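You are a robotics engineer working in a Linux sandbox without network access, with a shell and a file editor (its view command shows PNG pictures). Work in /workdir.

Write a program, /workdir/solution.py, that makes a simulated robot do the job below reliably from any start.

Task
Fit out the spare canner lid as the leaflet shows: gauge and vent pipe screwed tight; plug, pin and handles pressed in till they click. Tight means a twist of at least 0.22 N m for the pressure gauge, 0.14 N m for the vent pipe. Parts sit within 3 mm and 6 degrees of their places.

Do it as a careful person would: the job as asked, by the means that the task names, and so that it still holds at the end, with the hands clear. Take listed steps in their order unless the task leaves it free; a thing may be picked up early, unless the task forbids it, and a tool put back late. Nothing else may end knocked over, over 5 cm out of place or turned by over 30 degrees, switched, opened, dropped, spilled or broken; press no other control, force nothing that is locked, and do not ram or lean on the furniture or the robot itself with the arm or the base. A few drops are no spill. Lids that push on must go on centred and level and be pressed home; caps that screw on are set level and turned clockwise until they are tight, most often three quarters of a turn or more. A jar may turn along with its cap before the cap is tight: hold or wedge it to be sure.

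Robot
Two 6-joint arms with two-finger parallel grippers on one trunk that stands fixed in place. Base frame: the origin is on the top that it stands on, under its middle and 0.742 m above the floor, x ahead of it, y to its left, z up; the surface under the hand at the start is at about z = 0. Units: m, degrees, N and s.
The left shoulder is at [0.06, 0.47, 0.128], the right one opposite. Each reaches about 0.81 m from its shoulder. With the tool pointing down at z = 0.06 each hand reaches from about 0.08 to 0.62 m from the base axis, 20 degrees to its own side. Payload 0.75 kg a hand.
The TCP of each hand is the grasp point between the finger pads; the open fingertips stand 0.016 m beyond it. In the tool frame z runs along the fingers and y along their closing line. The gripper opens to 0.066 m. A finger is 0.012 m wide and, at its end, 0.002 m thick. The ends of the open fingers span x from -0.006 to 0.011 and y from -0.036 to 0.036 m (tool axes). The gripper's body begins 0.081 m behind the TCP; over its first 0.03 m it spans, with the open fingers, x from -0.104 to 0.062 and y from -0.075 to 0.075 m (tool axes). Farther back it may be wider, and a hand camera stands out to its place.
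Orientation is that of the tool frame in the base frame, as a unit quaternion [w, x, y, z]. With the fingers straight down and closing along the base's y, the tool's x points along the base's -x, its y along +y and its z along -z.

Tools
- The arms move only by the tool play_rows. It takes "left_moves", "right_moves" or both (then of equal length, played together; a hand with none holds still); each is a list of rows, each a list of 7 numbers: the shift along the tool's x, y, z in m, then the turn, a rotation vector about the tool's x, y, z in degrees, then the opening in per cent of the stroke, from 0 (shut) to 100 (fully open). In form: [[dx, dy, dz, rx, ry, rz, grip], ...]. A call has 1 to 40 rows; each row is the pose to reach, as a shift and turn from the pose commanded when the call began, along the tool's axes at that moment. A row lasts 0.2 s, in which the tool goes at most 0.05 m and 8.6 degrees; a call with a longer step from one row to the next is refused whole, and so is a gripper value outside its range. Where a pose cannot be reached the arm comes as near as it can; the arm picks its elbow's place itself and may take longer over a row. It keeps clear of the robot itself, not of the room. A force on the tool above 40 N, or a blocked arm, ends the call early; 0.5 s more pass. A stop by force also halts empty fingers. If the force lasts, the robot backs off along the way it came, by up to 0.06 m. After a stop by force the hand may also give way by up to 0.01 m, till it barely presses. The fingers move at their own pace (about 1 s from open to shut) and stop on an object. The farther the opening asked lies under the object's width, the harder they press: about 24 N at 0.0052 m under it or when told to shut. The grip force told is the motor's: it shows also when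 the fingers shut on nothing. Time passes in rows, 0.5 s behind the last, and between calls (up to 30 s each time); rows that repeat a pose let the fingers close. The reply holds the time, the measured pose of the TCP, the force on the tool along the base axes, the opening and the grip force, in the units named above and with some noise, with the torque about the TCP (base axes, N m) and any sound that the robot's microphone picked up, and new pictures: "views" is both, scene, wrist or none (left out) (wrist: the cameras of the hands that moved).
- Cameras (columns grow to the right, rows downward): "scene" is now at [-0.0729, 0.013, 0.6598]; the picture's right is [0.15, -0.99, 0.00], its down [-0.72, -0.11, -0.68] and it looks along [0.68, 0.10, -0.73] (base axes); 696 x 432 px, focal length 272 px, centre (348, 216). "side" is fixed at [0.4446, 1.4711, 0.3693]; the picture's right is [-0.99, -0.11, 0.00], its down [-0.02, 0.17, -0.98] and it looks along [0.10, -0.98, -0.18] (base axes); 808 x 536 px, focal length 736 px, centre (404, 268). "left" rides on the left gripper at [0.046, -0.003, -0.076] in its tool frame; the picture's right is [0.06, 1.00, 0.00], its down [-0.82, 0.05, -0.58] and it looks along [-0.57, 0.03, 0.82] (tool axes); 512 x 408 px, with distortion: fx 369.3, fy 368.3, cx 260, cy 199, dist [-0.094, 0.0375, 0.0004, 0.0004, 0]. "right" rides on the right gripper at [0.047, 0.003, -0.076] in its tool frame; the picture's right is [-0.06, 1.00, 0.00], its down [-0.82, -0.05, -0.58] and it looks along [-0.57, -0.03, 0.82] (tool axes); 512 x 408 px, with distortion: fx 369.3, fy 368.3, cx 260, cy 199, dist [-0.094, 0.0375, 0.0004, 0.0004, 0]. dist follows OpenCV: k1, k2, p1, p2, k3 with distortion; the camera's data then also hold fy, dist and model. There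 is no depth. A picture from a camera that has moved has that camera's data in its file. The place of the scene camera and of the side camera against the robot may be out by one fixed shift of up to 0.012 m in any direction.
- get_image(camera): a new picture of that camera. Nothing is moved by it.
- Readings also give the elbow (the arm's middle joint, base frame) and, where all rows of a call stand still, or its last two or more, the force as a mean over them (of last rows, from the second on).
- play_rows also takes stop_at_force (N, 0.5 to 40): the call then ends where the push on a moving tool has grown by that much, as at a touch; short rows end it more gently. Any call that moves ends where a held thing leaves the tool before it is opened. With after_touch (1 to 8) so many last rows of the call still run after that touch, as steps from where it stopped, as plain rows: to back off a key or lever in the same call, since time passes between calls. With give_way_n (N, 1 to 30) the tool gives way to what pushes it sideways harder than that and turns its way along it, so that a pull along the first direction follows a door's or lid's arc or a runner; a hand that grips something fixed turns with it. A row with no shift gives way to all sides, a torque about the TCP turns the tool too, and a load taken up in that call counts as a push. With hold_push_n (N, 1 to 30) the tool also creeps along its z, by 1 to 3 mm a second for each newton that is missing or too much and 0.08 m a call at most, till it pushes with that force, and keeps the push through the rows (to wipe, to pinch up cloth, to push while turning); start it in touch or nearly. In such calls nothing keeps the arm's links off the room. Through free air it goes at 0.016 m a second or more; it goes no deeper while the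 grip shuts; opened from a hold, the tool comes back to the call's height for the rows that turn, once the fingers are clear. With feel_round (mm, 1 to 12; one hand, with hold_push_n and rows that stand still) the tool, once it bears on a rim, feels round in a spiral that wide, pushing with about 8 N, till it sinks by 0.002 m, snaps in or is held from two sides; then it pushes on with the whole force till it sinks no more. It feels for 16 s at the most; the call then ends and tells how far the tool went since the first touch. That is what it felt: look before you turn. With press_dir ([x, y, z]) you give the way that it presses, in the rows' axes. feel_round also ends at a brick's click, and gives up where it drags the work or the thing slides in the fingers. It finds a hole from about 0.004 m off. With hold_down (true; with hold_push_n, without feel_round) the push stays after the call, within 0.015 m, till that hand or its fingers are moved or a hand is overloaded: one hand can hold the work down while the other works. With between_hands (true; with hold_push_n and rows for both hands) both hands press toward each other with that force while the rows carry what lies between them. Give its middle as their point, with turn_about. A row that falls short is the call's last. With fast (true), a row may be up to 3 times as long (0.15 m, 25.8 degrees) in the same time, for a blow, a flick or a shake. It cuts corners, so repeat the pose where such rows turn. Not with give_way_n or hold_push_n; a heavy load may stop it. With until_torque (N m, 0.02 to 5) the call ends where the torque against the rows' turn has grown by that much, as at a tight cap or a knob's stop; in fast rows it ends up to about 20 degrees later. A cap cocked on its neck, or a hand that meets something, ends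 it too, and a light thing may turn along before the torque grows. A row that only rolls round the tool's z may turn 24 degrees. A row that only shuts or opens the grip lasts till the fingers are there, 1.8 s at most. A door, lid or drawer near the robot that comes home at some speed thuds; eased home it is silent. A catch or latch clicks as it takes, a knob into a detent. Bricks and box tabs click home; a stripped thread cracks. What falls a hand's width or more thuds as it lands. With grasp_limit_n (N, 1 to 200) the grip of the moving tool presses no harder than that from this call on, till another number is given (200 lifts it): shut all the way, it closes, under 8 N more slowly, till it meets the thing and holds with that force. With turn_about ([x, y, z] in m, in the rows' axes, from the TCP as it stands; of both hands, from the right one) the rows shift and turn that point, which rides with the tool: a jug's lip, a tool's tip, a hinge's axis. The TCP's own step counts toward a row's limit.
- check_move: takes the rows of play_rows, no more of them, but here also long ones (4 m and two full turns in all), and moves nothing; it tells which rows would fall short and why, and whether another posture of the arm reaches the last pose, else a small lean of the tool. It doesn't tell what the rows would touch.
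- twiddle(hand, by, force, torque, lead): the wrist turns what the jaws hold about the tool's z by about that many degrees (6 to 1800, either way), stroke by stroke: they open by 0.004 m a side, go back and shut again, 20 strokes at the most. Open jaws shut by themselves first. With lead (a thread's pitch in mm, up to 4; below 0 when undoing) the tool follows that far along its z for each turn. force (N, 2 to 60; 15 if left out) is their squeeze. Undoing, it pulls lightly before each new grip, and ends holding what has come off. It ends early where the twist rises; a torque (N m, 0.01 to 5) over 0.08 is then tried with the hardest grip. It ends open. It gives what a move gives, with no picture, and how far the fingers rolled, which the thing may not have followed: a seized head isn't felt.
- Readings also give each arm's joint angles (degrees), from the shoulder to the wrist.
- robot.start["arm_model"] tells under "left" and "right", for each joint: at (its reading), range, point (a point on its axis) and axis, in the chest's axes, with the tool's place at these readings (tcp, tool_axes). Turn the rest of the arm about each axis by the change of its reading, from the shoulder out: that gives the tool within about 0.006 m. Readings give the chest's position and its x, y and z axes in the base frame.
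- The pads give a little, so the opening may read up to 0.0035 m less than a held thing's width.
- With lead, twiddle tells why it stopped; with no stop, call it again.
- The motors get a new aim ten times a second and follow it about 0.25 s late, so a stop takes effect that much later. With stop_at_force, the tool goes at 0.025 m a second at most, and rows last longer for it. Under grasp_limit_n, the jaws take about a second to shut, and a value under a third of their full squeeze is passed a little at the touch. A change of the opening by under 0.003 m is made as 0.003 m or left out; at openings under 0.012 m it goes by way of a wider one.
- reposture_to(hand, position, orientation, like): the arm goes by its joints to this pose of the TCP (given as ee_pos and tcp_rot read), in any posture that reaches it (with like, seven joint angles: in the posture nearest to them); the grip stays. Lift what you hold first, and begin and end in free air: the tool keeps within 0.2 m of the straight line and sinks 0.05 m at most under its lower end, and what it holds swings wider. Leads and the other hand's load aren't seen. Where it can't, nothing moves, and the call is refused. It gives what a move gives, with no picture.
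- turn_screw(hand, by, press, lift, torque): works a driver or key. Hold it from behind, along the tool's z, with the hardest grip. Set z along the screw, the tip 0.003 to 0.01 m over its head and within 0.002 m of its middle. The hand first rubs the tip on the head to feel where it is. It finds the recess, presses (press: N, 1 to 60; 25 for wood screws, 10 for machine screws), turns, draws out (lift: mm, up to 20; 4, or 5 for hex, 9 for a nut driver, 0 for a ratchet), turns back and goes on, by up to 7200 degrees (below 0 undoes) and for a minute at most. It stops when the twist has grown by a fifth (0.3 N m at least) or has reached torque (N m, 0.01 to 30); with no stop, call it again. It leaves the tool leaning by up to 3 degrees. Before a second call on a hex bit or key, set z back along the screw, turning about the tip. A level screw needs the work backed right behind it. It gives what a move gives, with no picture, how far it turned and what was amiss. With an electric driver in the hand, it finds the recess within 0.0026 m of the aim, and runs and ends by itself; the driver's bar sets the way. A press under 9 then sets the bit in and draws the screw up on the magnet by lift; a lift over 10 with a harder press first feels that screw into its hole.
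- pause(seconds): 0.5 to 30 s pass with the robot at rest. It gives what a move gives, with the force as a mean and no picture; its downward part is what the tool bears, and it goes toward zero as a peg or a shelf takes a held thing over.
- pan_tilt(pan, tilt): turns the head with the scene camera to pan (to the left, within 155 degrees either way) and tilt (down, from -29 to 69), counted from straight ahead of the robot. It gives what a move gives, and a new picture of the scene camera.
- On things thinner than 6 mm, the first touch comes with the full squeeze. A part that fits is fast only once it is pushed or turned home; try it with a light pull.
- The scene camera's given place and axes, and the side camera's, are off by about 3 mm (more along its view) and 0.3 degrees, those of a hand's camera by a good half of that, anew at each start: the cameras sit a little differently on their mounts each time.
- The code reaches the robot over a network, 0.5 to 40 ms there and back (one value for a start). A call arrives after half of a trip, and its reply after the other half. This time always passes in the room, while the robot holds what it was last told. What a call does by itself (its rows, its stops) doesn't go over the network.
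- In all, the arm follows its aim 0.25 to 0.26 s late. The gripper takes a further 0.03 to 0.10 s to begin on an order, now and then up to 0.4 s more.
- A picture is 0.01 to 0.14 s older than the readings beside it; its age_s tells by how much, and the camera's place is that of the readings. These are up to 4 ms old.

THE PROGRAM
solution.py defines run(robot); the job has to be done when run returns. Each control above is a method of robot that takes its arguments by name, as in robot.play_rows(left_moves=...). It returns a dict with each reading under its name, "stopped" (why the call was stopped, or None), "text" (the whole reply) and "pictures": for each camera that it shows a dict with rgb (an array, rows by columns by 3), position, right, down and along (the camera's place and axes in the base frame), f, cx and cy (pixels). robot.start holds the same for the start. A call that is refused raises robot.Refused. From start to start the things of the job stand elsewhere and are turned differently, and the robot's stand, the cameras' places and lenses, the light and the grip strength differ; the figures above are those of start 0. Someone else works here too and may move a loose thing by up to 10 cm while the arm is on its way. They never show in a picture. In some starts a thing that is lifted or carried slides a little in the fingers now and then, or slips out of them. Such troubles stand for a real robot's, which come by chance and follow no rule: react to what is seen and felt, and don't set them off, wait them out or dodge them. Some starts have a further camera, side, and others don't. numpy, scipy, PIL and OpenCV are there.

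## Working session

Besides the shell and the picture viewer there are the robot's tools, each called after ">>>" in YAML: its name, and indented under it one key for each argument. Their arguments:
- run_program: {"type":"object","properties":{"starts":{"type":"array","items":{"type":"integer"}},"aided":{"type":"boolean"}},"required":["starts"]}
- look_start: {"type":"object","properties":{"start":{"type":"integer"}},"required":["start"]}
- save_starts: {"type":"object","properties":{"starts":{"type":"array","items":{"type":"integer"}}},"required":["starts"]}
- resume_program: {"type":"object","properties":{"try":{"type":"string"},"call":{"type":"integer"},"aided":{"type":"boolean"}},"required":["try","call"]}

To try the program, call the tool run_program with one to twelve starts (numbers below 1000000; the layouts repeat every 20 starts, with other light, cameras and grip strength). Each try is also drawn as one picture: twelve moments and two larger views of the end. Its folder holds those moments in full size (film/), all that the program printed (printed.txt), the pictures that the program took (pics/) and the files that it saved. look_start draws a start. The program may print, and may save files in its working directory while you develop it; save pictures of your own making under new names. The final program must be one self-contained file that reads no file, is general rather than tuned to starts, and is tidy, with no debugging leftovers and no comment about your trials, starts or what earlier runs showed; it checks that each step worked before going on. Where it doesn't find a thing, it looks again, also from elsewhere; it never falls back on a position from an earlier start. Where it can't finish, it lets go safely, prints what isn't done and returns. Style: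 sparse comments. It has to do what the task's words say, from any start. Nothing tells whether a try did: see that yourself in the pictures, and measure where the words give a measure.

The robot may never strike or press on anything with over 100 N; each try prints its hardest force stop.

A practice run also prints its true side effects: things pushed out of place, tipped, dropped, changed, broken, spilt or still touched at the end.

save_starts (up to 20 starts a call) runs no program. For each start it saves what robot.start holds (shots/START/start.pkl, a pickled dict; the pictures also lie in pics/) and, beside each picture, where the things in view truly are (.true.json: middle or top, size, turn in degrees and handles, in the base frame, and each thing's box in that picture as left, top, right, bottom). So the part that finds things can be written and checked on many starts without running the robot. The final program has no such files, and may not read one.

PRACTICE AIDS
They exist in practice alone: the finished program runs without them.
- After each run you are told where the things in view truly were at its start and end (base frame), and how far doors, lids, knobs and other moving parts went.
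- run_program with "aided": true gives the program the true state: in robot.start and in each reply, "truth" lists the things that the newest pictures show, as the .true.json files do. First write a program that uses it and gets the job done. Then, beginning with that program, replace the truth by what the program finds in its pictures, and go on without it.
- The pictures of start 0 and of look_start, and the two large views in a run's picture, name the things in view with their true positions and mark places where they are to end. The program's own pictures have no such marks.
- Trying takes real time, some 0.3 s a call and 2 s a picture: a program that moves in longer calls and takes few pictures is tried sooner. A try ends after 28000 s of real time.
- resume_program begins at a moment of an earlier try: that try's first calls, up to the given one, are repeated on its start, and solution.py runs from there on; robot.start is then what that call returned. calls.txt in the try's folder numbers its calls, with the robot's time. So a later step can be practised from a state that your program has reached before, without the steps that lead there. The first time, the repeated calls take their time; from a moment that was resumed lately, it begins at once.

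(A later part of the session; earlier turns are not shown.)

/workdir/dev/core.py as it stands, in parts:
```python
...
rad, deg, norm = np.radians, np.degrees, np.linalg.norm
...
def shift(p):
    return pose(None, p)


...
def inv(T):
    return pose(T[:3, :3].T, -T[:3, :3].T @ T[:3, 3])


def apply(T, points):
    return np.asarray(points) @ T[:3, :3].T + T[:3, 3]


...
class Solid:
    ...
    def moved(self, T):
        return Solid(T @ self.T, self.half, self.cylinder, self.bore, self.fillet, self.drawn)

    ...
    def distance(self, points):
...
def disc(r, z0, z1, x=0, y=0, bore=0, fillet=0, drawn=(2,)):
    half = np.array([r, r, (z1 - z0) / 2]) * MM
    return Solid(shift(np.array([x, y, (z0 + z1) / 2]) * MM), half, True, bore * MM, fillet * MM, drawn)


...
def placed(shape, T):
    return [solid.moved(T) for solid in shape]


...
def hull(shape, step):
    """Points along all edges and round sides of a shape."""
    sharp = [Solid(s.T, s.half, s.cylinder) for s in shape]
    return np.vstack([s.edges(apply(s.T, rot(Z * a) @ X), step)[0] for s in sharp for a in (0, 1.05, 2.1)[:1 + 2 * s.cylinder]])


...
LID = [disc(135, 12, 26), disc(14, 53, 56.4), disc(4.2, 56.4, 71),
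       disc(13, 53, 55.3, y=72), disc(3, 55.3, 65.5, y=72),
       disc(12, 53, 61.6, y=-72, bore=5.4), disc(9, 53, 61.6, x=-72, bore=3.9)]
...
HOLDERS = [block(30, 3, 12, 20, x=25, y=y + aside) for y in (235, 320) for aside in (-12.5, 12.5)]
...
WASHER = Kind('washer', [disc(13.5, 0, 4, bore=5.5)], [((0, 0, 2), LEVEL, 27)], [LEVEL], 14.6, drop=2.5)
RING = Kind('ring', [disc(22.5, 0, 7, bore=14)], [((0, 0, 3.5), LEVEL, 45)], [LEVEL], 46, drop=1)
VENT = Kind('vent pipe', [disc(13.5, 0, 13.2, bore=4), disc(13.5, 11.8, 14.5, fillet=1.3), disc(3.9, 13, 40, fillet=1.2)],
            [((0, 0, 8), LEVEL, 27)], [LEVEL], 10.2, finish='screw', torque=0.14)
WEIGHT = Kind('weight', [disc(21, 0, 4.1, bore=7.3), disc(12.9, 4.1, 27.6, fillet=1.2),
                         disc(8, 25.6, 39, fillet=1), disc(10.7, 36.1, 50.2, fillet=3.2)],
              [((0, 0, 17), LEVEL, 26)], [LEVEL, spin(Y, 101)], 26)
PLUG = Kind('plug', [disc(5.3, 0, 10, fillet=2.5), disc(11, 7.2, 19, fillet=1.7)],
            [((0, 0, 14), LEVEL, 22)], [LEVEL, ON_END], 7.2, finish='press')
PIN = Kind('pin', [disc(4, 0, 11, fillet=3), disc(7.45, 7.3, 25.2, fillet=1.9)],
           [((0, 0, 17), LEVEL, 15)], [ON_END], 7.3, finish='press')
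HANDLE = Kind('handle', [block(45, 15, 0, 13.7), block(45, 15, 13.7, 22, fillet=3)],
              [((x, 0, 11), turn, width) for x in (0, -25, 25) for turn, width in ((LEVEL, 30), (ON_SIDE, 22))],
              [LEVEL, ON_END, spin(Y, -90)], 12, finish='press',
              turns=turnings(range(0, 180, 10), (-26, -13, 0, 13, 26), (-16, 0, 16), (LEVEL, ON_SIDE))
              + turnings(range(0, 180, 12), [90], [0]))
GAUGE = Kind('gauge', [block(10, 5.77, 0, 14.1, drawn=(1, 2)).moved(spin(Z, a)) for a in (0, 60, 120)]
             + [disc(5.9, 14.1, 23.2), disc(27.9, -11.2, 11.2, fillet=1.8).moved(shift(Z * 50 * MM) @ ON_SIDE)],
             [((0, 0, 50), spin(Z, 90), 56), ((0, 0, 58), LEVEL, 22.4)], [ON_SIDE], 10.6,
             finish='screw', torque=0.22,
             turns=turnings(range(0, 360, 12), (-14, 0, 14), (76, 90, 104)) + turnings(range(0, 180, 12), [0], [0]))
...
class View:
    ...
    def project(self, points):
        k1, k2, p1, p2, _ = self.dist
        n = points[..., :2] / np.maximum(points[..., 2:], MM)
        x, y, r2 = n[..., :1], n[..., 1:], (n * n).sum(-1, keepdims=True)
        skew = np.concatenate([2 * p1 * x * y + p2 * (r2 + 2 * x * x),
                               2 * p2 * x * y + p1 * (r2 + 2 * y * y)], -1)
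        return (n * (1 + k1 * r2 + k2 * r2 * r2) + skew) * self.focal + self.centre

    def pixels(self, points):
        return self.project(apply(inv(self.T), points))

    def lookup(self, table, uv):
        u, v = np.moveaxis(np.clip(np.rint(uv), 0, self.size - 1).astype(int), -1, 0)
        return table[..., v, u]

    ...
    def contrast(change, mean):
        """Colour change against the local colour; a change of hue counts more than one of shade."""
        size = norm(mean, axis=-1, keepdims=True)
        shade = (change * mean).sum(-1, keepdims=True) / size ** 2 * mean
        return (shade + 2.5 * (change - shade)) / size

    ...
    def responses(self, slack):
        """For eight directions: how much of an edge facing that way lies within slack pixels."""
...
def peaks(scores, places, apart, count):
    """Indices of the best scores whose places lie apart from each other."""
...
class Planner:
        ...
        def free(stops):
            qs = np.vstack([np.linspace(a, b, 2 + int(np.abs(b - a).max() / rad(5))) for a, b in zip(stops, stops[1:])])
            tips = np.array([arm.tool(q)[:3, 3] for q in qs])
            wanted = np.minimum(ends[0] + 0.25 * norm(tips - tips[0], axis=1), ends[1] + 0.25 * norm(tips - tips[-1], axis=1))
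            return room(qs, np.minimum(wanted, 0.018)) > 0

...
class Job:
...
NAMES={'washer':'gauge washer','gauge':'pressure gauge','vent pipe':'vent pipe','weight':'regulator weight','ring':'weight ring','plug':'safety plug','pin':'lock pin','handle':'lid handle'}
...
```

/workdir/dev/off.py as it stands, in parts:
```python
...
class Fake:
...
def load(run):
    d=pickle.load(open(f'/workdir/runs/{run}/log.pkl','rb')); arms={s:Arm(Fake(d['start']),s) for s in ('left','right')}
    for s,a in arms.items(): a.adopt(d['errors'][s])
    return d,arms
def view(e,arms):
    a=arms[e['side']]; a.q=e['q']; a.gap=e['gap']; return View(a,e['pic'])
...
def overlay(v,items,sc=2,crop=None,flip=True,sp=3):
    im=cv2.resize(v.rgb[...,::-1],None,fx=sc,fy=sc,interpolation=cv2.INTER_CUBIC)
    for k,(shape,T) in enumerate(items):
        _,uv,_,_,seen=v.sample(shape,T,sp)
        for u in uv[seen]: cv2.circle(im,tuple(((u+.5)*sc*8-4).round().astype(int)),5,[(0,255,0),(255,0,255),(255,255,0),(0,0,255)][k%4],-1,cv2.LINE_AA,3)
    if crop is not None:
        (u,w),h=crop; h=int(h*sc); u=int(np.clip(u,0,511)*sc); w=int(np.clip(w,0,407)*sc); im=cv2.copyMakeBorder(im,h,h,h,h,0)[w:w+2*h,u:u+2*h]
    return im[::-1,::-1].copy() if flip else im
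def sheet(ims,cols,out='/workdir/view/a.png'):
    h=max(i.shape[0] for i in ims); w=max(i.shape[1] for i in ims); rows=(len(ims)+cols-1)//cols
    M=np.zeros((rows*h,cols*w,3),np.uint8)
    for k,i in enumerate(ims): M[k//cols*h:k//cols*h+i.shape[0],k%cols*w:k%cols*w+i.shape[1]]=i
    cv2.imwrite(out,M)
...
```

View /workdir/view/a.png

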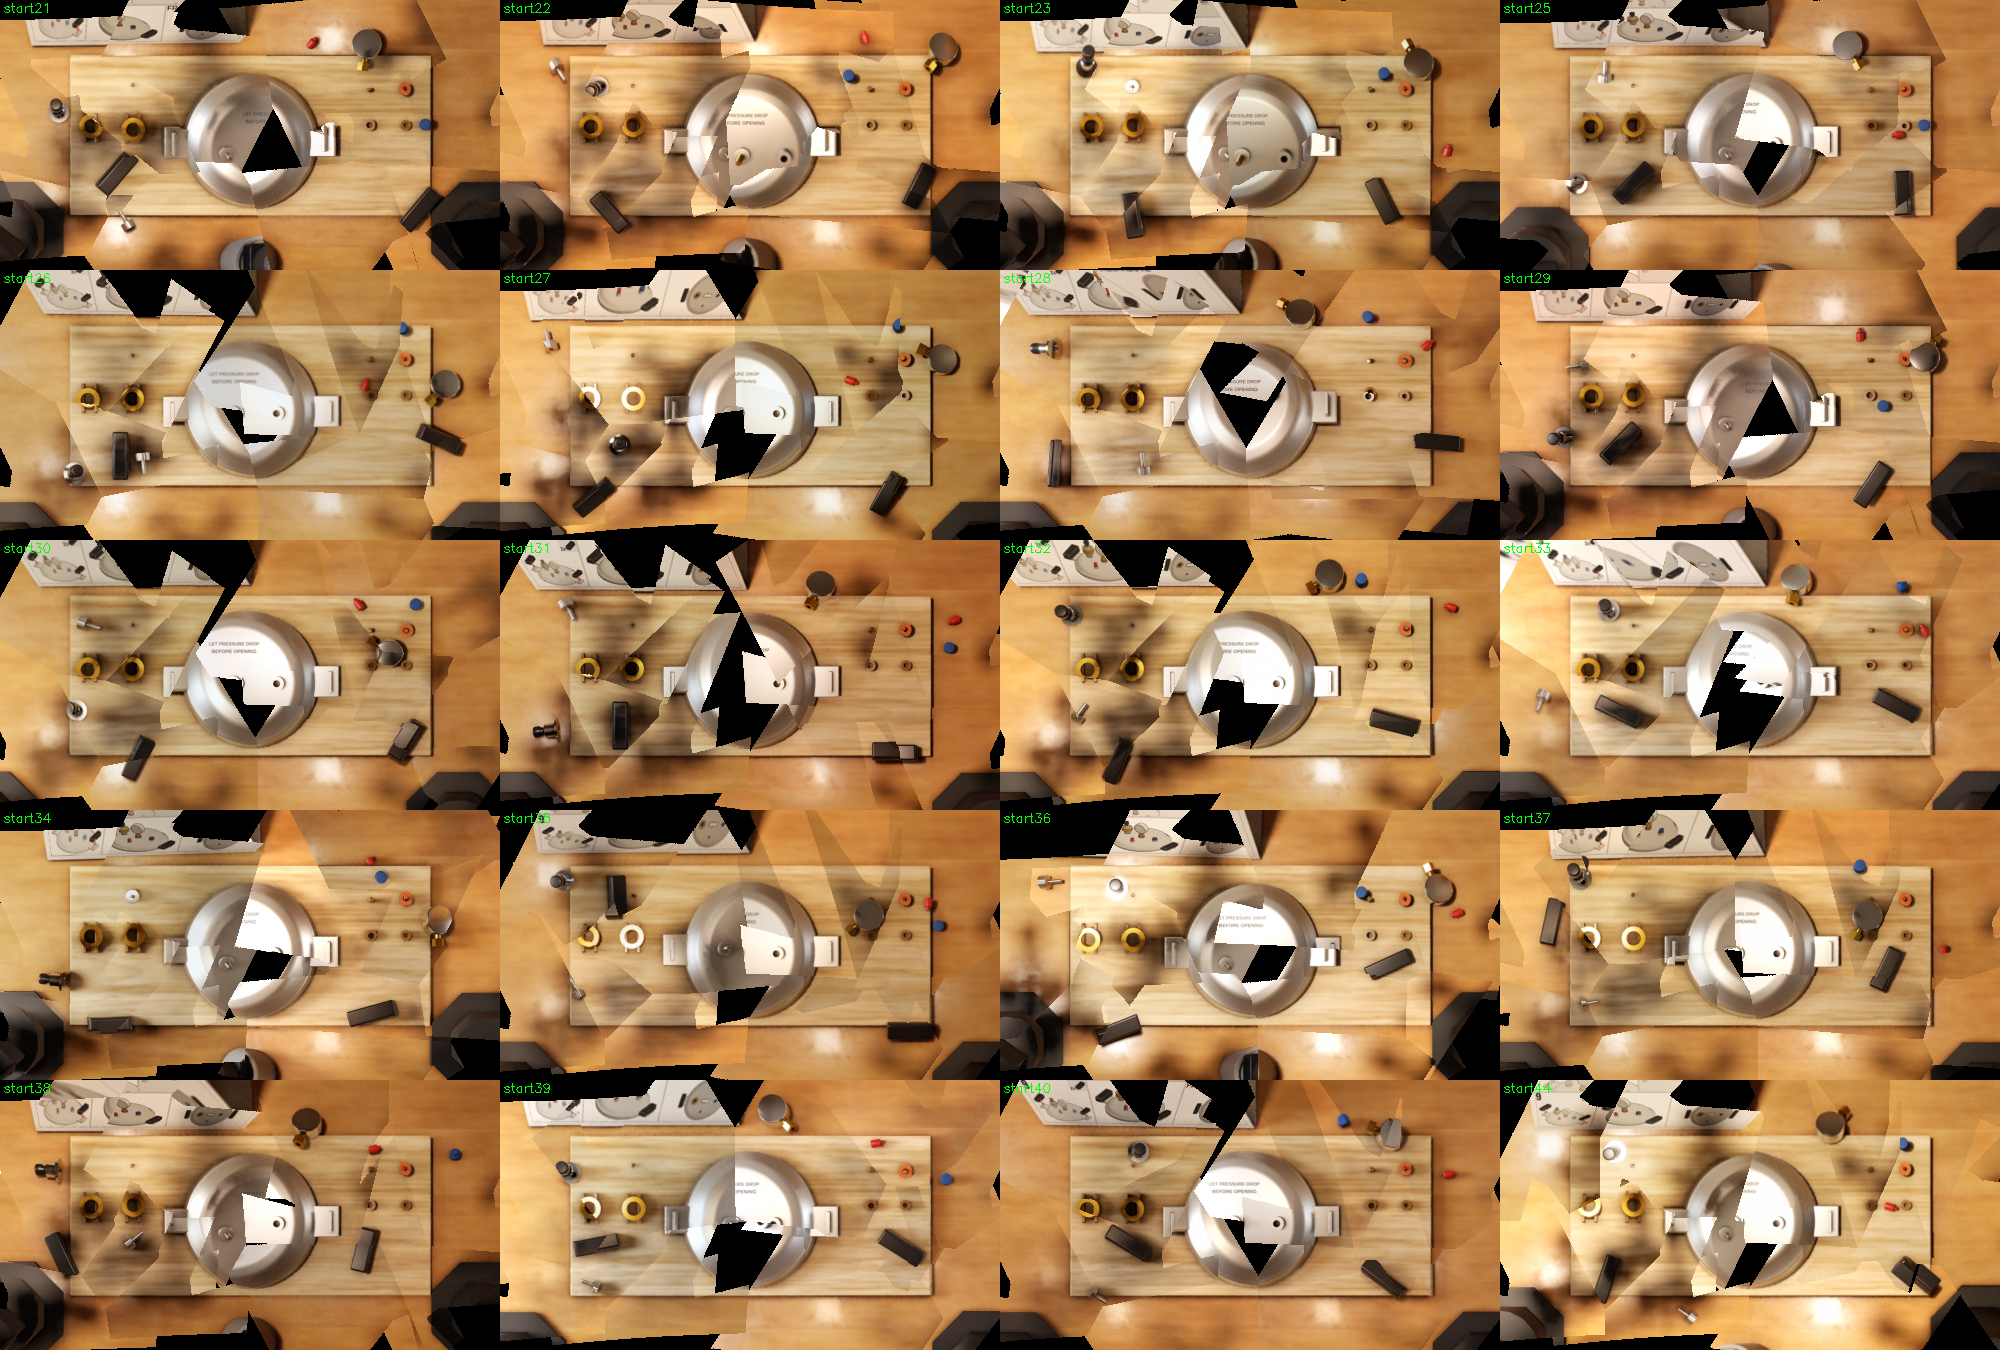

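```bash
cd /workdir/dev && cat > d1.py <<'E'
from off import *
runs=sorted(r.split('/')[-1] for r in glob.glob('/workdir/runs/03[12]_*'))
S={}
for run in runs:
    d,arms=load(run); lid=np.array([t['centre'] for t in d['start']['truth'] if t['name']=='spare canner lid'][0])*[1,1,0]
    for e in d['log']:
        if e['tag'] not in('survey','close'): continue
        v=view(e,arms)
        for t in e['truth']:
            if t['name'] not in ('safety plug','lock pin','gauge washer','lid handle','weight ring'): continue
            c=np.array(t['centre'])-lid
            if t['name']=='gauge washer': c=c+[0,.009,.002]
            if t['name']=='weight ring': c=c+[0,.018,.003]
            uv=v.pixels(c)
            if v.lookup(v.free,uv): S.setdefault(t['name'],[]).append(v.lookup(v.smooth.transpose(2,0,1),uv))
        for n,P in (('board',[(-.12,y,.012) for y in(-.2,.2,.3,-.3)]),('table',[(x,y,0) for x in(-.18,.19) for y in(-.3,-.2)])):
            for uv in v.pixels(np.array(P)):
                if v.lookup(v.free,uv): S.setdefault(n,[]).append(v.lookup(v.smooth.transpose(2,0,1),uv))
for n,c in S.items():
    c=np.array(c); s=c.sum(1)+30
    print(n,len(c),'r-g',np.percentile((c[:,0]-c[:,1])/s,[5,25,50,75,95]).round(2),'g-b',np.percentile((c[:,1]-c[:,2])/s,[5,25,50,75,95]).round(2),'sum',np.percentile(s,[5,25,50,75,95]).round())
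E
python3 d1.py
```

```text
weight ring 336 r-g [0.04 0.12 0.17 0.2  0.24] g-b [0.04 0.23 0.26 0.26 0.27] sum [163. 257. 335. 419. 606.]
lid handle 311 r-g [0.04 0.06 0.08 0.09 0.13] g-b [0.02 0.04 0.05 0.06 0.09] sum [ 77. 113. 148. 206. 392.]
board 559 r-g [0.03 0.05 0.06 0.08 0.11] g-b [0.03 0.06 0.08 0.09 0.11] sum [142. 432. 523. 581. 669.]
lock pin 182 r-g [0.24 0.4  0.5  0.56 0.61] g-b [0.02 0.04 0.04 0.05 0.05] sum [173. 246. 286. 337. 455.]
table 589 r-g [0.04 0.1  0.13 0.16 0.21] g-b [0.04 0.11 0.15 0.16 0.17] sum [199. 369. 423. 473. 582.]
gauge washer 183 r-g [0.19 0.25 0.28 0.3  0.38] g-b [0.1  0.14 0.15 0.15 0.16] sum [186. 331. 367. 395. 450.]
safety plug 190 r-g [-0.1  -0.09 -0.08 -0.07 -0.03] g-b [-0.23 -0.19 -0.16 -0.14 -0.09] sum [104. 190. 270. 307. 363.]
```

```bash
cd /workdir/dev && cat > d2.py <<'E'
from off import *
PAINT={PLUG:lambda red,yellow,light: yellow<-.05, PIN:lambda red,yellow,light:(red>.28)&(yellow<.1),
 HANDLE:lambda red,yellow,light:(light<.6)&(yellow<.12)}
def painted(v,kind):
    r,g,b=v.smooth.transpose(2,0,1); total=r+g+b+30
    return PAINT[kind]((r-g)/total,(g-b)/total,total/np.median(total[v.free])) if kind in PAINT else v.free
def unexplained(v,known):
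    mask=v.free.astype(np.uint8)
    for s in known:
        P=apply(inv(v.T),hull([s],.02)); P=P[(P[:,2]>.03)&(norm(P[:,:2],axis=1)<1.3*P[:,2])]
        if len(P)>2:
            h=cv2.convexHull(v.project(P).round().astype(np.int32)); cv2.fillConvexPoly(mask,h,0); cv2.polylines(mask,[h],True,0,5)
    return mask
def candidates(kind,views,known,spots,count=4):
    total,weight=np.zeros((2,len(spots)))
    for v in views:
        mask=unexplained(v,known); sigma=.55*kind.radius*v.focal[0]/.29
        small=lambda m: cv2.resize(cv2.GaussianBlur(cv2.resize(m.astype(np.float32),None,fx=.25,fy=.25,interpolation=cv2.INTER_AREA),(0,0),sigma/4),tuple(v.size))
        m=np.array([small(e*mask) for e in v.responses(0)])
        m=np.sqrt(m[:4]*m[4:]).max(0)*small(painted(v,kind)*mask)
        L=apply(inv(v.T),spots); uv=v.project(L); w=v.lookup(small(v.free)*v.free,uv)**2*(L[:,2]>.05)*(norm(L[:,:2],axis=1)<L[:,2])
        total+=w*v.lookup(m,uv); weight+=w
    sc=total/(weight+.3)
    ks=peaks(sc,spots,max(.025,kind.radius),count); return [(spots[k],sc[k]) for k in ks]
def truth_at(es,name,side):
    out=[np.array(t['centre']) for e in es for t in e['truth'] if t['name']==name]
    return [c for c in out if (c[1]>0)==(side=='left')]
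if __name__=='__main__':
  runs=sorted(r.split('/')[-1] for r in glob.glob('/workdir/runs/03[12]_*'))
  for run in runs:
    d,arms=load(run); lid=np.array([t['centre'] for t in d['start']['truth'] if t['name']=='spare canner lid'][0])*[1,1,0]
    job=Job(Fake(d['start'])); job.arms=arms; line=run[4:]
    for side,kinds in (('left',(HANDLE,WEIGHT,VENT)),('right',(HANDLE,GAUGE,PLUG,PIN))):
        es=[e for e in d['log'] if e['tag']=='survey' and e['side']==side]; vs=[view(e,arms) for e in es]; a=arms[side]
        known=LID+HOLDERS+job.leaflet+[disc(100,-128,10).moved(a.base),disc(55,0,200).moved(a.base@inv(a.shoulder))]
        known+=placed(RING.shape,shift((.025,.235,.02)))+placed(RING.shape,shift((.025,.32,.02)))+placed(WASHER.shape,shift((.1,-.31,.02)))
        spots=np.array([(x,y*a.sign,.02) for x in np.arange(-.24,.27,.004) for y in np.arange(.0,.49,.004)])
        for k in kinds:
            t0=time.time(); cs=candidates(k,vs,known,spots,6); ts=np.array(truth_at(es,NAMES[k.name],side))-lid
            dist=[norm((ts-c)[:,:2],axis=1).min() for c,_ in cs]; r=next((i for i,x in enumerate(dist) if x<max(.02,.6*k.radius)),-1)
            line+=' | %s %d %2.0fmm %.2f'%(k.name[:4],r,dist[r]*1e3,cs[r][1]/cs[0 if r else 1][1])
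    print(line,'%.1f'%(time.time()-t0))
E
python3 d2.py
```

```text
start21 | hand 0  9mm 2.07 | weig 0  8mm 1.11 | vent 1 11mm 0.93 | hand 0  7mm 1.96 | gaug 0 21mm 1.04 | plug 0  1mm 28.13 | pin 0  9mm 24.40 0.1
start22 | hand 0 23mm 1.71 | weig 0  4mm 1.22 | vent -1 269mm 0.68 | hand 0 17mm 1.60 | gaug 1 13mm 0.98 | plug 0  3mm 19.06 | pin 0  7mm 11.26 0.2
start23 | hand 0 11mm 3.55 | weig -1 296mm 0.68 | vent -1 227mm 0.71 | hand 0 14mm 1.58 | gaug -1 153mm 0.86 | plug 0  1mm 23.95 | pin 0  2mm 64.07 0.2
start25 | hand 0 17mm 2.27 | weig 1  4mm 0.97 | vent 2 12mm 0.88 | hand 0 19mm 1.16 | gaug -1 235mm 0.80 | plug 0  4mm 25.64 | pin 0  5mm 23.60 0.2
start26 | hand 0 13mm 2.49 | weig 3  3mm 0.90 | vent 1 14mm 1.00 | hand 0  6mm 3.20 | gaug 2 19mm 0.86 | plug 0  5mm 17.38 | pin 0  5mm 72.51 0.2
start27 | hand 0 12mm 1.28 | weig 0  3mm 1.24 | vent 2 20mm 0.76 | hand 0  2mm 2.57 | gaug 3 23mm 0.93 | plug 0  4mm 31.12 | pin 0  3mm 37.82 0.2
start28 | hand 0 18mm 2.03 | weig -1 57mm 0.71 | vent 2 12mm 0.99 | hand 0  7mm 2.22 | gaug -1 285mm 0.79 | plug 0  5mm 15.08 | pin 0  4mm 15.32 0.2
start29 | hand 0 13mm 1.54 | weig 0  9mm 1.11 | vent 1  9mm 0.90 | hand 0 11mm 1.03 | gaug 1 23mm 0.92 | plug 0  1mm 42.69 | pin 0  2mm 56.19 0.1
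start30 | hand 0  7mm 2.74 | weig 3  5mm 0.90 | vent 3 16mm 0.95 | hand 0 29mm 1.24 | gaug -1 209mm 0.75 | plug 0  2mm 24.06 | pin 0  5mm 35.77 0.2
start31 | hand 0 11mm 2.02 | weig 2 17mm 0.99 | vent -1 250mm 0.74 | hand 0  5mm 1.40 | gaug 2 16mm 0.88 | plug 0  7mm 13.60 | pin 0  6mm 10.84 0.2
start32 | hand 0 25mm 1.59 | weig 1  6mm 0.81 | vent 3 14mm 0.80 | hand 0 18mm 1.44 | gaug -1 25mm 0.87 | plug 0  4mm 30.45 | pin 0  8mm 24.99 0.2
start33 | hand 0 22mm 1.67 | weig 1 14mm 0.85 | vent 3 13mm 0.75 | hand 0 10mm 2.51 | gaug -1 280mm 0.85 | plug 0  3mm 49.14 | pin 0  5mm 25.59 0.2
start34 | hand 0 23mm 1.14 | weig -1 145mm 0.57 | vent -1 259mm 0.60 | hand 0 19mm 1.06 | gaug 0 16mm 1.01 | plug 0  3mm 14.40 | pin 0  4mm 19.10 0.2
start35 | hand 0 10mm 2.16 | weig -1 91mm 0.74 | vent 1 17mm 0.90 | hand 0 17mm 1.42 | gaug -1 25mm 0.73 | plug 0  4mm 15.92 | pin 0  1mm 28.31 0.2
start36 | hand 0  7mm 1.75 | weig 2  2mm 0.88 | vent 2  5mm 0.92 | hand 0 24mm 2.16 | gaug 2  4mm 0.87 | plug 0  6mm 27.96 | pin 0  4mm 25.19 0.2
start37 | hand 0 15mm 1.59 | weig -1 285mm 0.70 | vent 1 18mm 0.97 | hand 0 11mm 1.80 | gaug -1 135mm 0.75 | plug 0  2mm 41.05 | pin 0  4mm 31.37 0.2
start38 | hand 0  9mm 2.07 | weig -1 174mm 0.68 | vent 2 11mm 0.91 | hand 0 13mm 2.38 | gaug -1 263mm 0.78 | plug 0  6mm 36.18 | pin 0  5mm 25.40 0.1
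start39 | hand 0  9mm 1.57 | weig 1  7mm 0.97 | vent 4 13mm 0.74 | hand 0 13mm 1.53 | gaug -1 451mm 0.80 | plug 0  4mm 28.05 | pin 0  3mm 39.18 0.2
start40 | hand 0 10mm 2.98 | weig 3 10mm 0.84 | vent 2 13mm 0.96 | hand 0 13mm 1.67 | gaug -1 316mm 0.81 | plug 0  7mm 21.36 | pin 0  8mm 8.63 0.1
start44 | hand 0 15mm 2.07 | weig 2  5mm 0.87 | vent 4  9mm 0.87 | hand -1 76mm 0.17 | gaug -1 264mm 0.83 | plug 0  3mm 28.00 | pin 0  5mm 13.70 0.2
```

```bash
cd /workdir/dev && cat > d3.py <<'E'
from d2 import *
ims=[]
for run,side,ks in (('031_start23','left',(0,1)),('031_start25','right',(1,2)),('032_start38','left',(1,2)),('032_start44','right',(0,2))):
    d,arms=load(run); es=[e for e in d['log'] if e['tag']=='survey' and e['side']==side]
    for k in ks:
        v=view(es[k],arms); image=v.smooth
        gx,gy=(v.contrast(cv2.Sobel(image,-1,*dd)/8,v.mean) for dd in((1,0),(0,1)))
        e=np.sqrt((gx*gx).sum(2)+(gy*gy).sum(2))*v.free
        ims.append(overlay(v,[],.9)); ims.append(cv2.resize(cv2.cvtColor(np.clip(e/.12*255,0,255).astype(np.uint8),cv2.COLOR_GRAY2BGR),None,fx=.9,fy=.9)[::-1,::-1])
sheet(ims,4)
E
python3 d3.py
```

```text
(no output)
```

View /workdir/view/a.png

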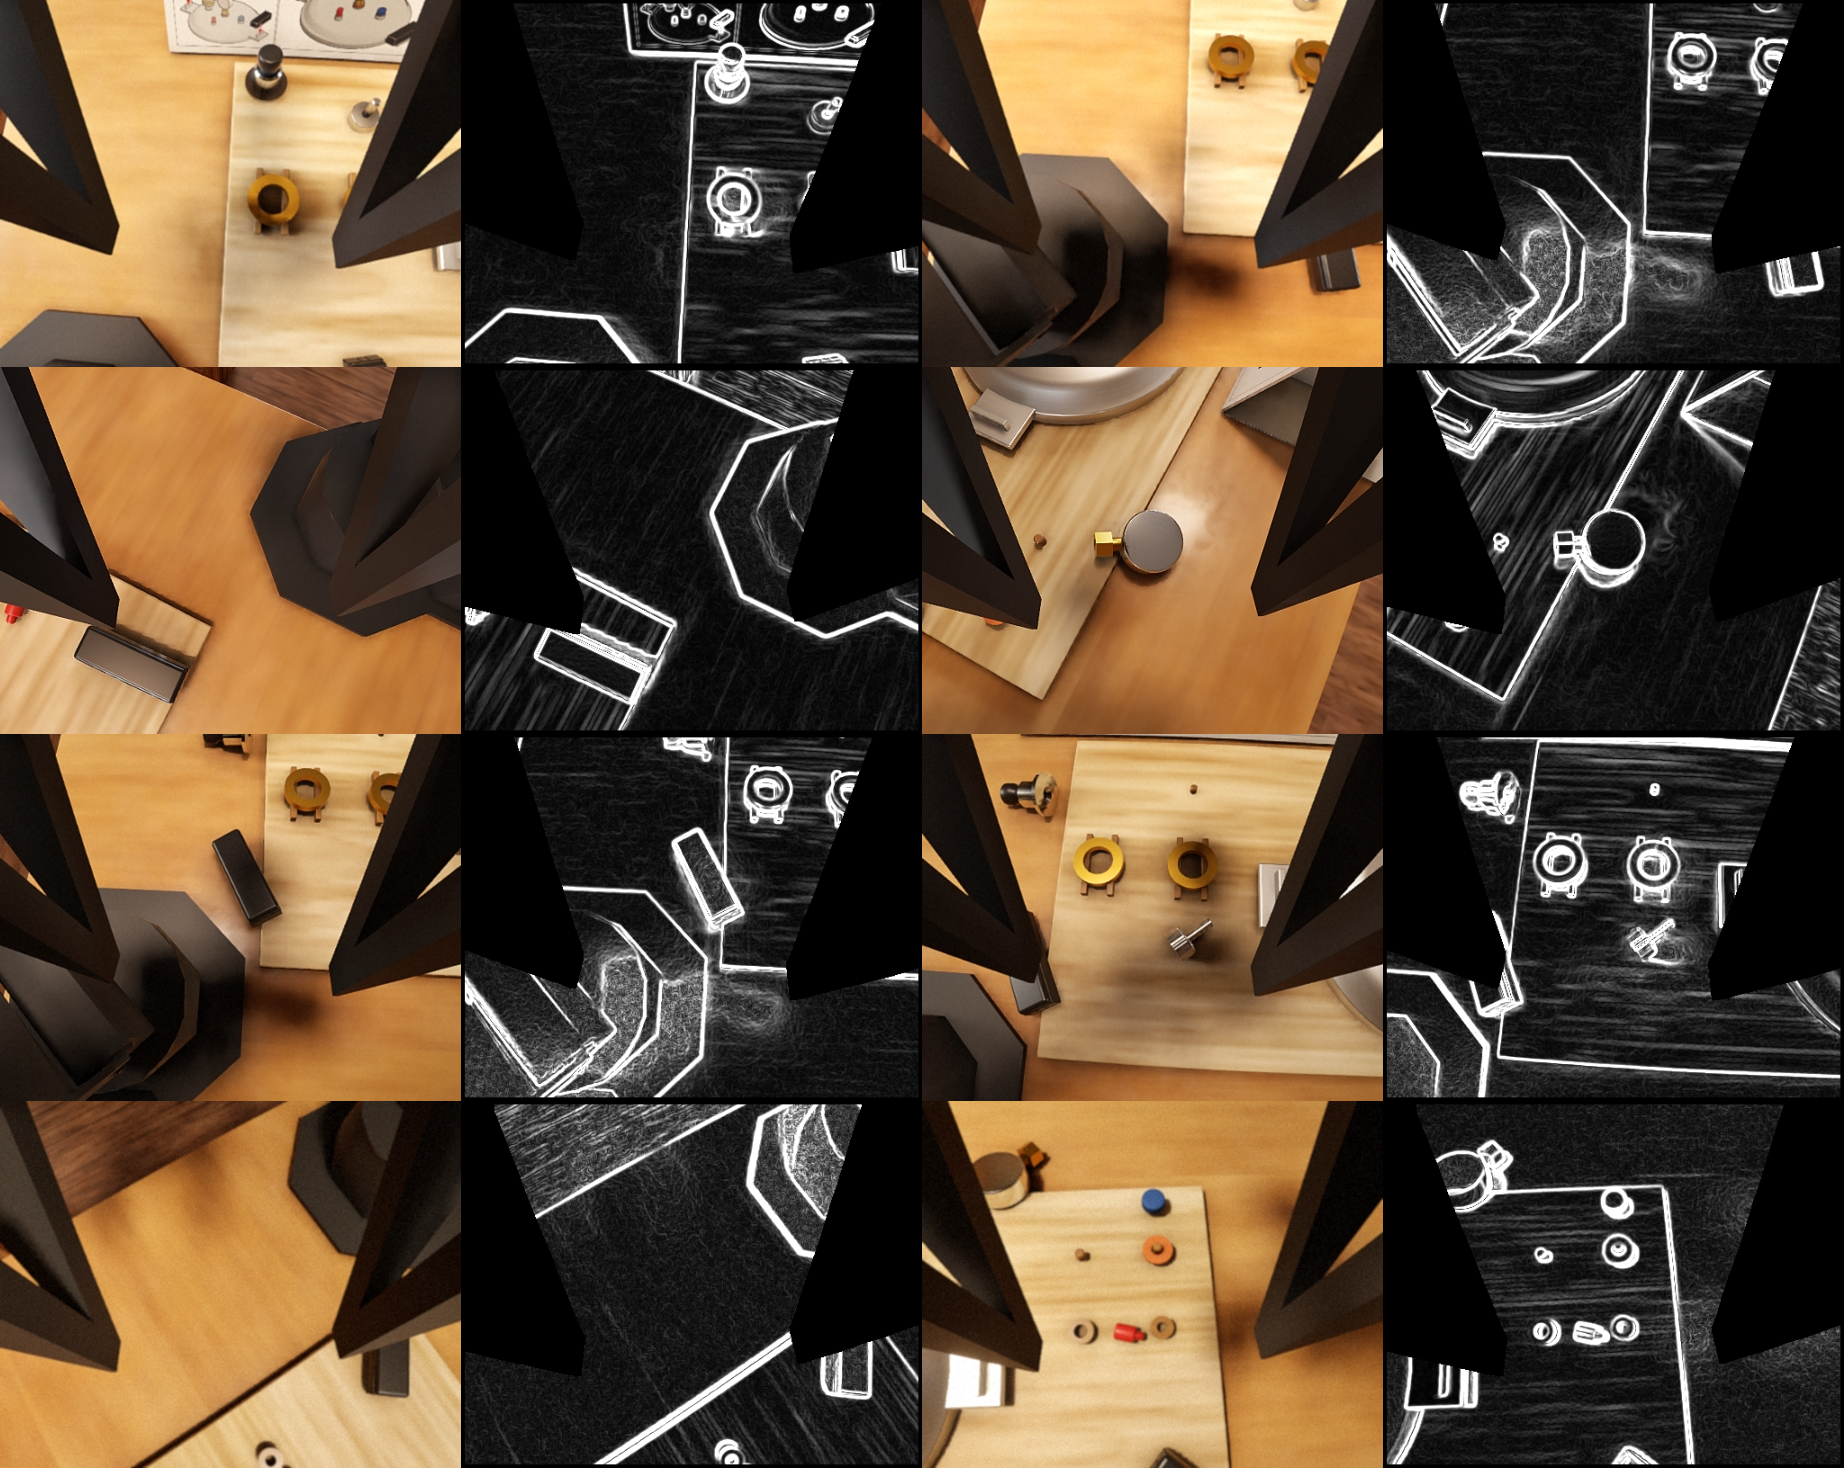

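```bash
cd /workdir/dev && cat > d2.py <<'E'
from off import *
PAINT={PLUG:lambda red,yellow,light: yellow<-.05, PIN:lambda red,yellow,light:(red>.28)&(yellow<.1),
 HANDLE:lambda red,yellow,light:(light<.75)&(yellow<.12)}
def painted(v,kind):
    r,g,b=v.smooth.transpose(2,0,1); total=r+g+b+30
    return PAINT[kind]((r-g)/total,(g-b)/total,total/np.median(total[v.free])) if kind in PAINT else v.free
def silhouette(v,solids,grow=5):
    mask=np.zeros(v.free.shape,np.uint8)
    for s in solids:
        P=apply(inv(v.T),hull([s],.02)); P=P[(P[:,2]>.03)&(norm(P[:,:2],axis=1)<1.3*P[:,2])]
        if len(P)>2:
            h=cv2.convexHull(v.project(P).round().astype(np.int32)); cv2.fillConvexPoly(mask,h,1); cv2.polylines(mask,[h],True,1,grow)
    return mask>0
def strong(v):
    if 'strong' not in v.maps:
        gx,gy=(v.contrast(cv2.Sobel(v.smooth,-1,*dd)/8,v.mean) for dd in((1,0),(0,1)))
        xx,yy,xy=(gx*gx).sum(2),(gy*gy).sum(2),(gx*gy).sum(2); out=[]
        for a in np.arange(8)*np.pi/8:
            e=np.cos(a)**2*xx+np.sin(2*a)*xy+np.sin(a)**2*yy
            out.append((e/(e+6*(xx+yy-e)+.08**2))**2)
        v.maps['strong']=np.array(out,np.float32)
    return v.maps['strong']
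def candidates(kind,views,known,spots,count=4):
    total,weight=np.zeros((2,len(spots)))
    for v in views:
        mask=v.free&~silhouette(v,known,7); sigma=.6*kind.radius*v.focal[0]/.29
        small=lambda m: cv2.resize(cv2.GaussianBlur(cv2.resize(m.astype(np.float32),None,fx=.25,fy=.25,interpolation=cv2.INTER_AREA),(0,0),sigma/4),tuple(v.size))
        m=np.array([small(e*mask) for e in strong(v)])
        m=np.sqrt(m[:4]*m[4:]).mean(0)*small(painted(v,kind)*mask)
        L=apply(inv(v.T),spots); uv=v.project(L); w=v.lookup(small(v.free)*v.free,uv)**2*(L[:,2]>.05)*(norm(L[:,:2],axis=1)<L[:,2])
        total+=w*v.lookup(m,uv); weight+=w
    sc=total/(weight+.3)
    ks=peaks(sc,spots,max(.025,kind.radius),count); return [(spots[k],sc[k]) for k in ks]
def truth_at(es,name,side):
    out=[np.array(t['centre']) for e in es for t in e['truth'] if t['name']==name]
    return [c for c in out if (c[1]>0)==(side=='left')]
runs=sorted(r.split('/')[-1] for r in glob.glob('/workdir/runs/03[12]_*'))
if __name__=='__main__':
  for run in runs:
    d,arms=load(run); lid=np.array([t['centre'] for t in d['start']['truth'] if t['name']=='spare canner lid'][0])*[1,1,0]
    job=Job(Fake(d['start'])); job.arms=arms; line=run[4:]
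    for side,kinds in (('left',(HANDLE,WEIGHT,VENT)),('right',(PLUG,PIN,HANDLE,GAUGE))):
        es=[e for e in d['log'] if e['tag']=='survey' and e['side']==side]; vs=[view(e,arms) for e in es]; a=arms[side]
        known=LID+HOLDERS+[disc(105,-128,-110).moved(a.base),disc(50,-110,10).moved(a.base),disc(55,0,200).moved(a.base@inv(a.shoulder))]
        known+=placed(RING.shape,shift((.025,.235,.02)))+placed(RING.shape,shift((.025,.32,.02)))+placed(WASHER.shape,shift((.1,-.31,.02)))
        spots=np.array([(x,y*a.sign,.02) for x in np.arange(-.24,.27,.004) for y in np.arange(.0,.49,.004)])
        spots=spots[np.min([s.distance(spots) for s in job.leaflet],0)>0]
        for k in kinds:
            t0=time.time(); cs=candidates(k,vs,known,spots,6); ts=np.array(truth_at(es,NAMES[k.name],side))-lid
            dist=[norm((ts-c)[:,:2],axis=1).min() for c,_ in cs]; r=next((i for i,x in enumerate(dist) if x<max(.02,.8*k.radius)),-1)
            line+=' | %s %d %2.0fmm %.2f'%(k.name[:4],r,dist[r]*1e3,min(9.99,cs[r][1]/(1e-9+cs[0 if r else 1][1])))
    print(line,'%.1f'%(time.time()-t0))
E
python3 d2.py
```

```text
start21 | hand 0 21mm 1.31 | weig 0  2mm 1.29 | vent 1 11mm 0.75 | plug 0  1mm 9.99 | pin 0  9mm 9.99 | hand 0  7mm 1.22 | gaug 0 14mm 1.31 0.1
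start22 | hand 0 20mm 1.02 | weig 0  4mm 1.53 | vent 1  0mm 0.60 | plug 0  3mm 9.99 | pin 0  7mm 9.99 | hand 0 21mm 1.43 | gaug 0 22mm 1.50 0.1
start23 | hand 0 11mm 1.27 | weig 0 15mm 1.45 | vent -1 294mm 0.58 | plug 0  4mm 9.99 | pin 0  2mm 9.99 | hand 0 12mm 1.02 | gaug 0 21mm 1.07 0.1
start25 | hand 0 25mm 1.83 | weig 0  2mm 1.33 | vent 3  8mm 0.57 | plug 0  4mm 9.99 | pin 0  5mm 9.99 | hand 0 14mm 1.44 | gaug 0 18mm 1.16 0.1
start26 | hand 0 27mm 1.77 | weig 0  4mm 1.37 | vent 1 15mm 0.63 | plug 0  5mm 9.99 | pin 0  5mm 9.99 | hand 0  6mm 1.61 | gaug 0 24mm 1.02 0.2
start27 | hand 1 12mm 0.83 | weig 0  4mm 1.76 | vent 2 11mm 0.48 | plug 0  0mm 9.99 | pin 0  3mm 9.99 | hand 0  2mm 2.26 | gaug 0 20mm 1.04 0.1
start28 | hand 0 20mm 1.98 | weig 0 11mm 1.17 | vent 3 16mm 0.63 | plug 0  5mm 9.99 | pin 0  5mm 9.99 | hand 0  7mm 1.86 | gaug 5  8mm 0.63 0.1
start29 | hand 1 19mm 0.96 | weig 0  5mm 1.58 | vent 2  8mm 0.51 | plug 0  1mm 9.99 | pin 0  2mm 9.99 | hand 0 13mm 1.17 | gaug 1 17mm 0.95 0.1
start30 | hand 0 17mm 1.97 | weig 0  5mm 1.26 | vent 2 13mm 0.64 | plug 0  4mm 9.99 | pin 0  5mm 9.99 | hand 0 29mm 1.06 | gaug 3 17mm 0.70 0.2
start31 | hand 0  4mm 1.35 | weig 0 11mm 1.24 | vent 1 16mm 0.71 | plug 0  7mm 9.99 | pin 0  6mm 9.99 | hand 0 14mm 1.24 | gaug 0 15mm 1.00 0.2
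start32 | hand 0 11mm 1.81 | weig 0  9mm 1.39 | vent -1 169mm 0.51 | plug 0  4mm 9.99 | pin 0  8mm 9.99 | hand 1 22mm 0.93 | gaug 1 19mm 0.80 0.2
start33 | hand 0 14mm 1.10 | weig 0  5mm 1.51 | vent 5  9mm 0.46 | plug 0  3mm 9.99 | pin 0  5mm 9.99 | hand 0 30mm 1.16 | gaug 0 16mm 1.23 0.2
start34 | hand 0 27mm 1.27 | weig 0 16mm 1.48 | vent -1 112mm 0.44 | plug 0  3mm 9.99 | pin 0  4mm 9.99 | hand 0 32mm 1.32 | gaug 0 20mm 1.03 0.1
start35 | hand 0 18mm 1.52 | weig 0  5mm 1.55 | vent 2 12mm 0.62 | plug 0  4mm 9.99 | pin 0  4mm 9.99 | hand 0 21mm 1.49 | gaug 4 25mm 0.60 0.1
start36 | hand 0 12mm 1.56 | weig 3  2mm 0.82 | vent 1  5mm 0.97 | plug 0  6mm 9.99 | pin 0  4mm 9.99 | hand 0 24mm 1.46 | gaug 2 13mm 0.78 0.1
start37 | hand 1 16mm 0.90 | weig 0 13mm 1.39 | vent 4 10mm 0.60 | plug 0  2mm 9.99 | pin 0  4mm 9.99 | hand 0 18mm 1.28 | gaug 3 27mm 0.74 0.2
start38 | hand 0 21mm 1.30 | weig 0  8mm 1.30 | vent 2  9mm 0.68 | plug 0  6mm 9.99 | pin 0  1mm 9.99 | hand 0 13mm 1.43 | gaug 0  9mm 1.24 0.1
start39 | hand 0 25mm 1.23 | weig 0  5mm 1.51 | vent 5 10mm 0.50 | plug 0  4mm 9.99 | pin 0  3mm 9.99 | hand 0 13mm 1.60 | gaug 0 15mm 1.39 0.2
start40 | hand 0  5mm 1.27 | weig 0  6mm 1.54 | vent 1  9mm 0.71 | plug 0  7mm 9.99 | pin 0  8mm 9.83 | hand 0 23mm 1.65 | gaug 2 25mm 0.86 0.1
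start44 | hand 0 17mm 1.12 | weig 0  7mm 1.45 | vent -1 392mm 0.54 | plug 0  3mm 9.99 | pin 0  2mm 9.79 | hand 0 31mm 1.98 | gaug 0 25mm 1.21 0.1
```

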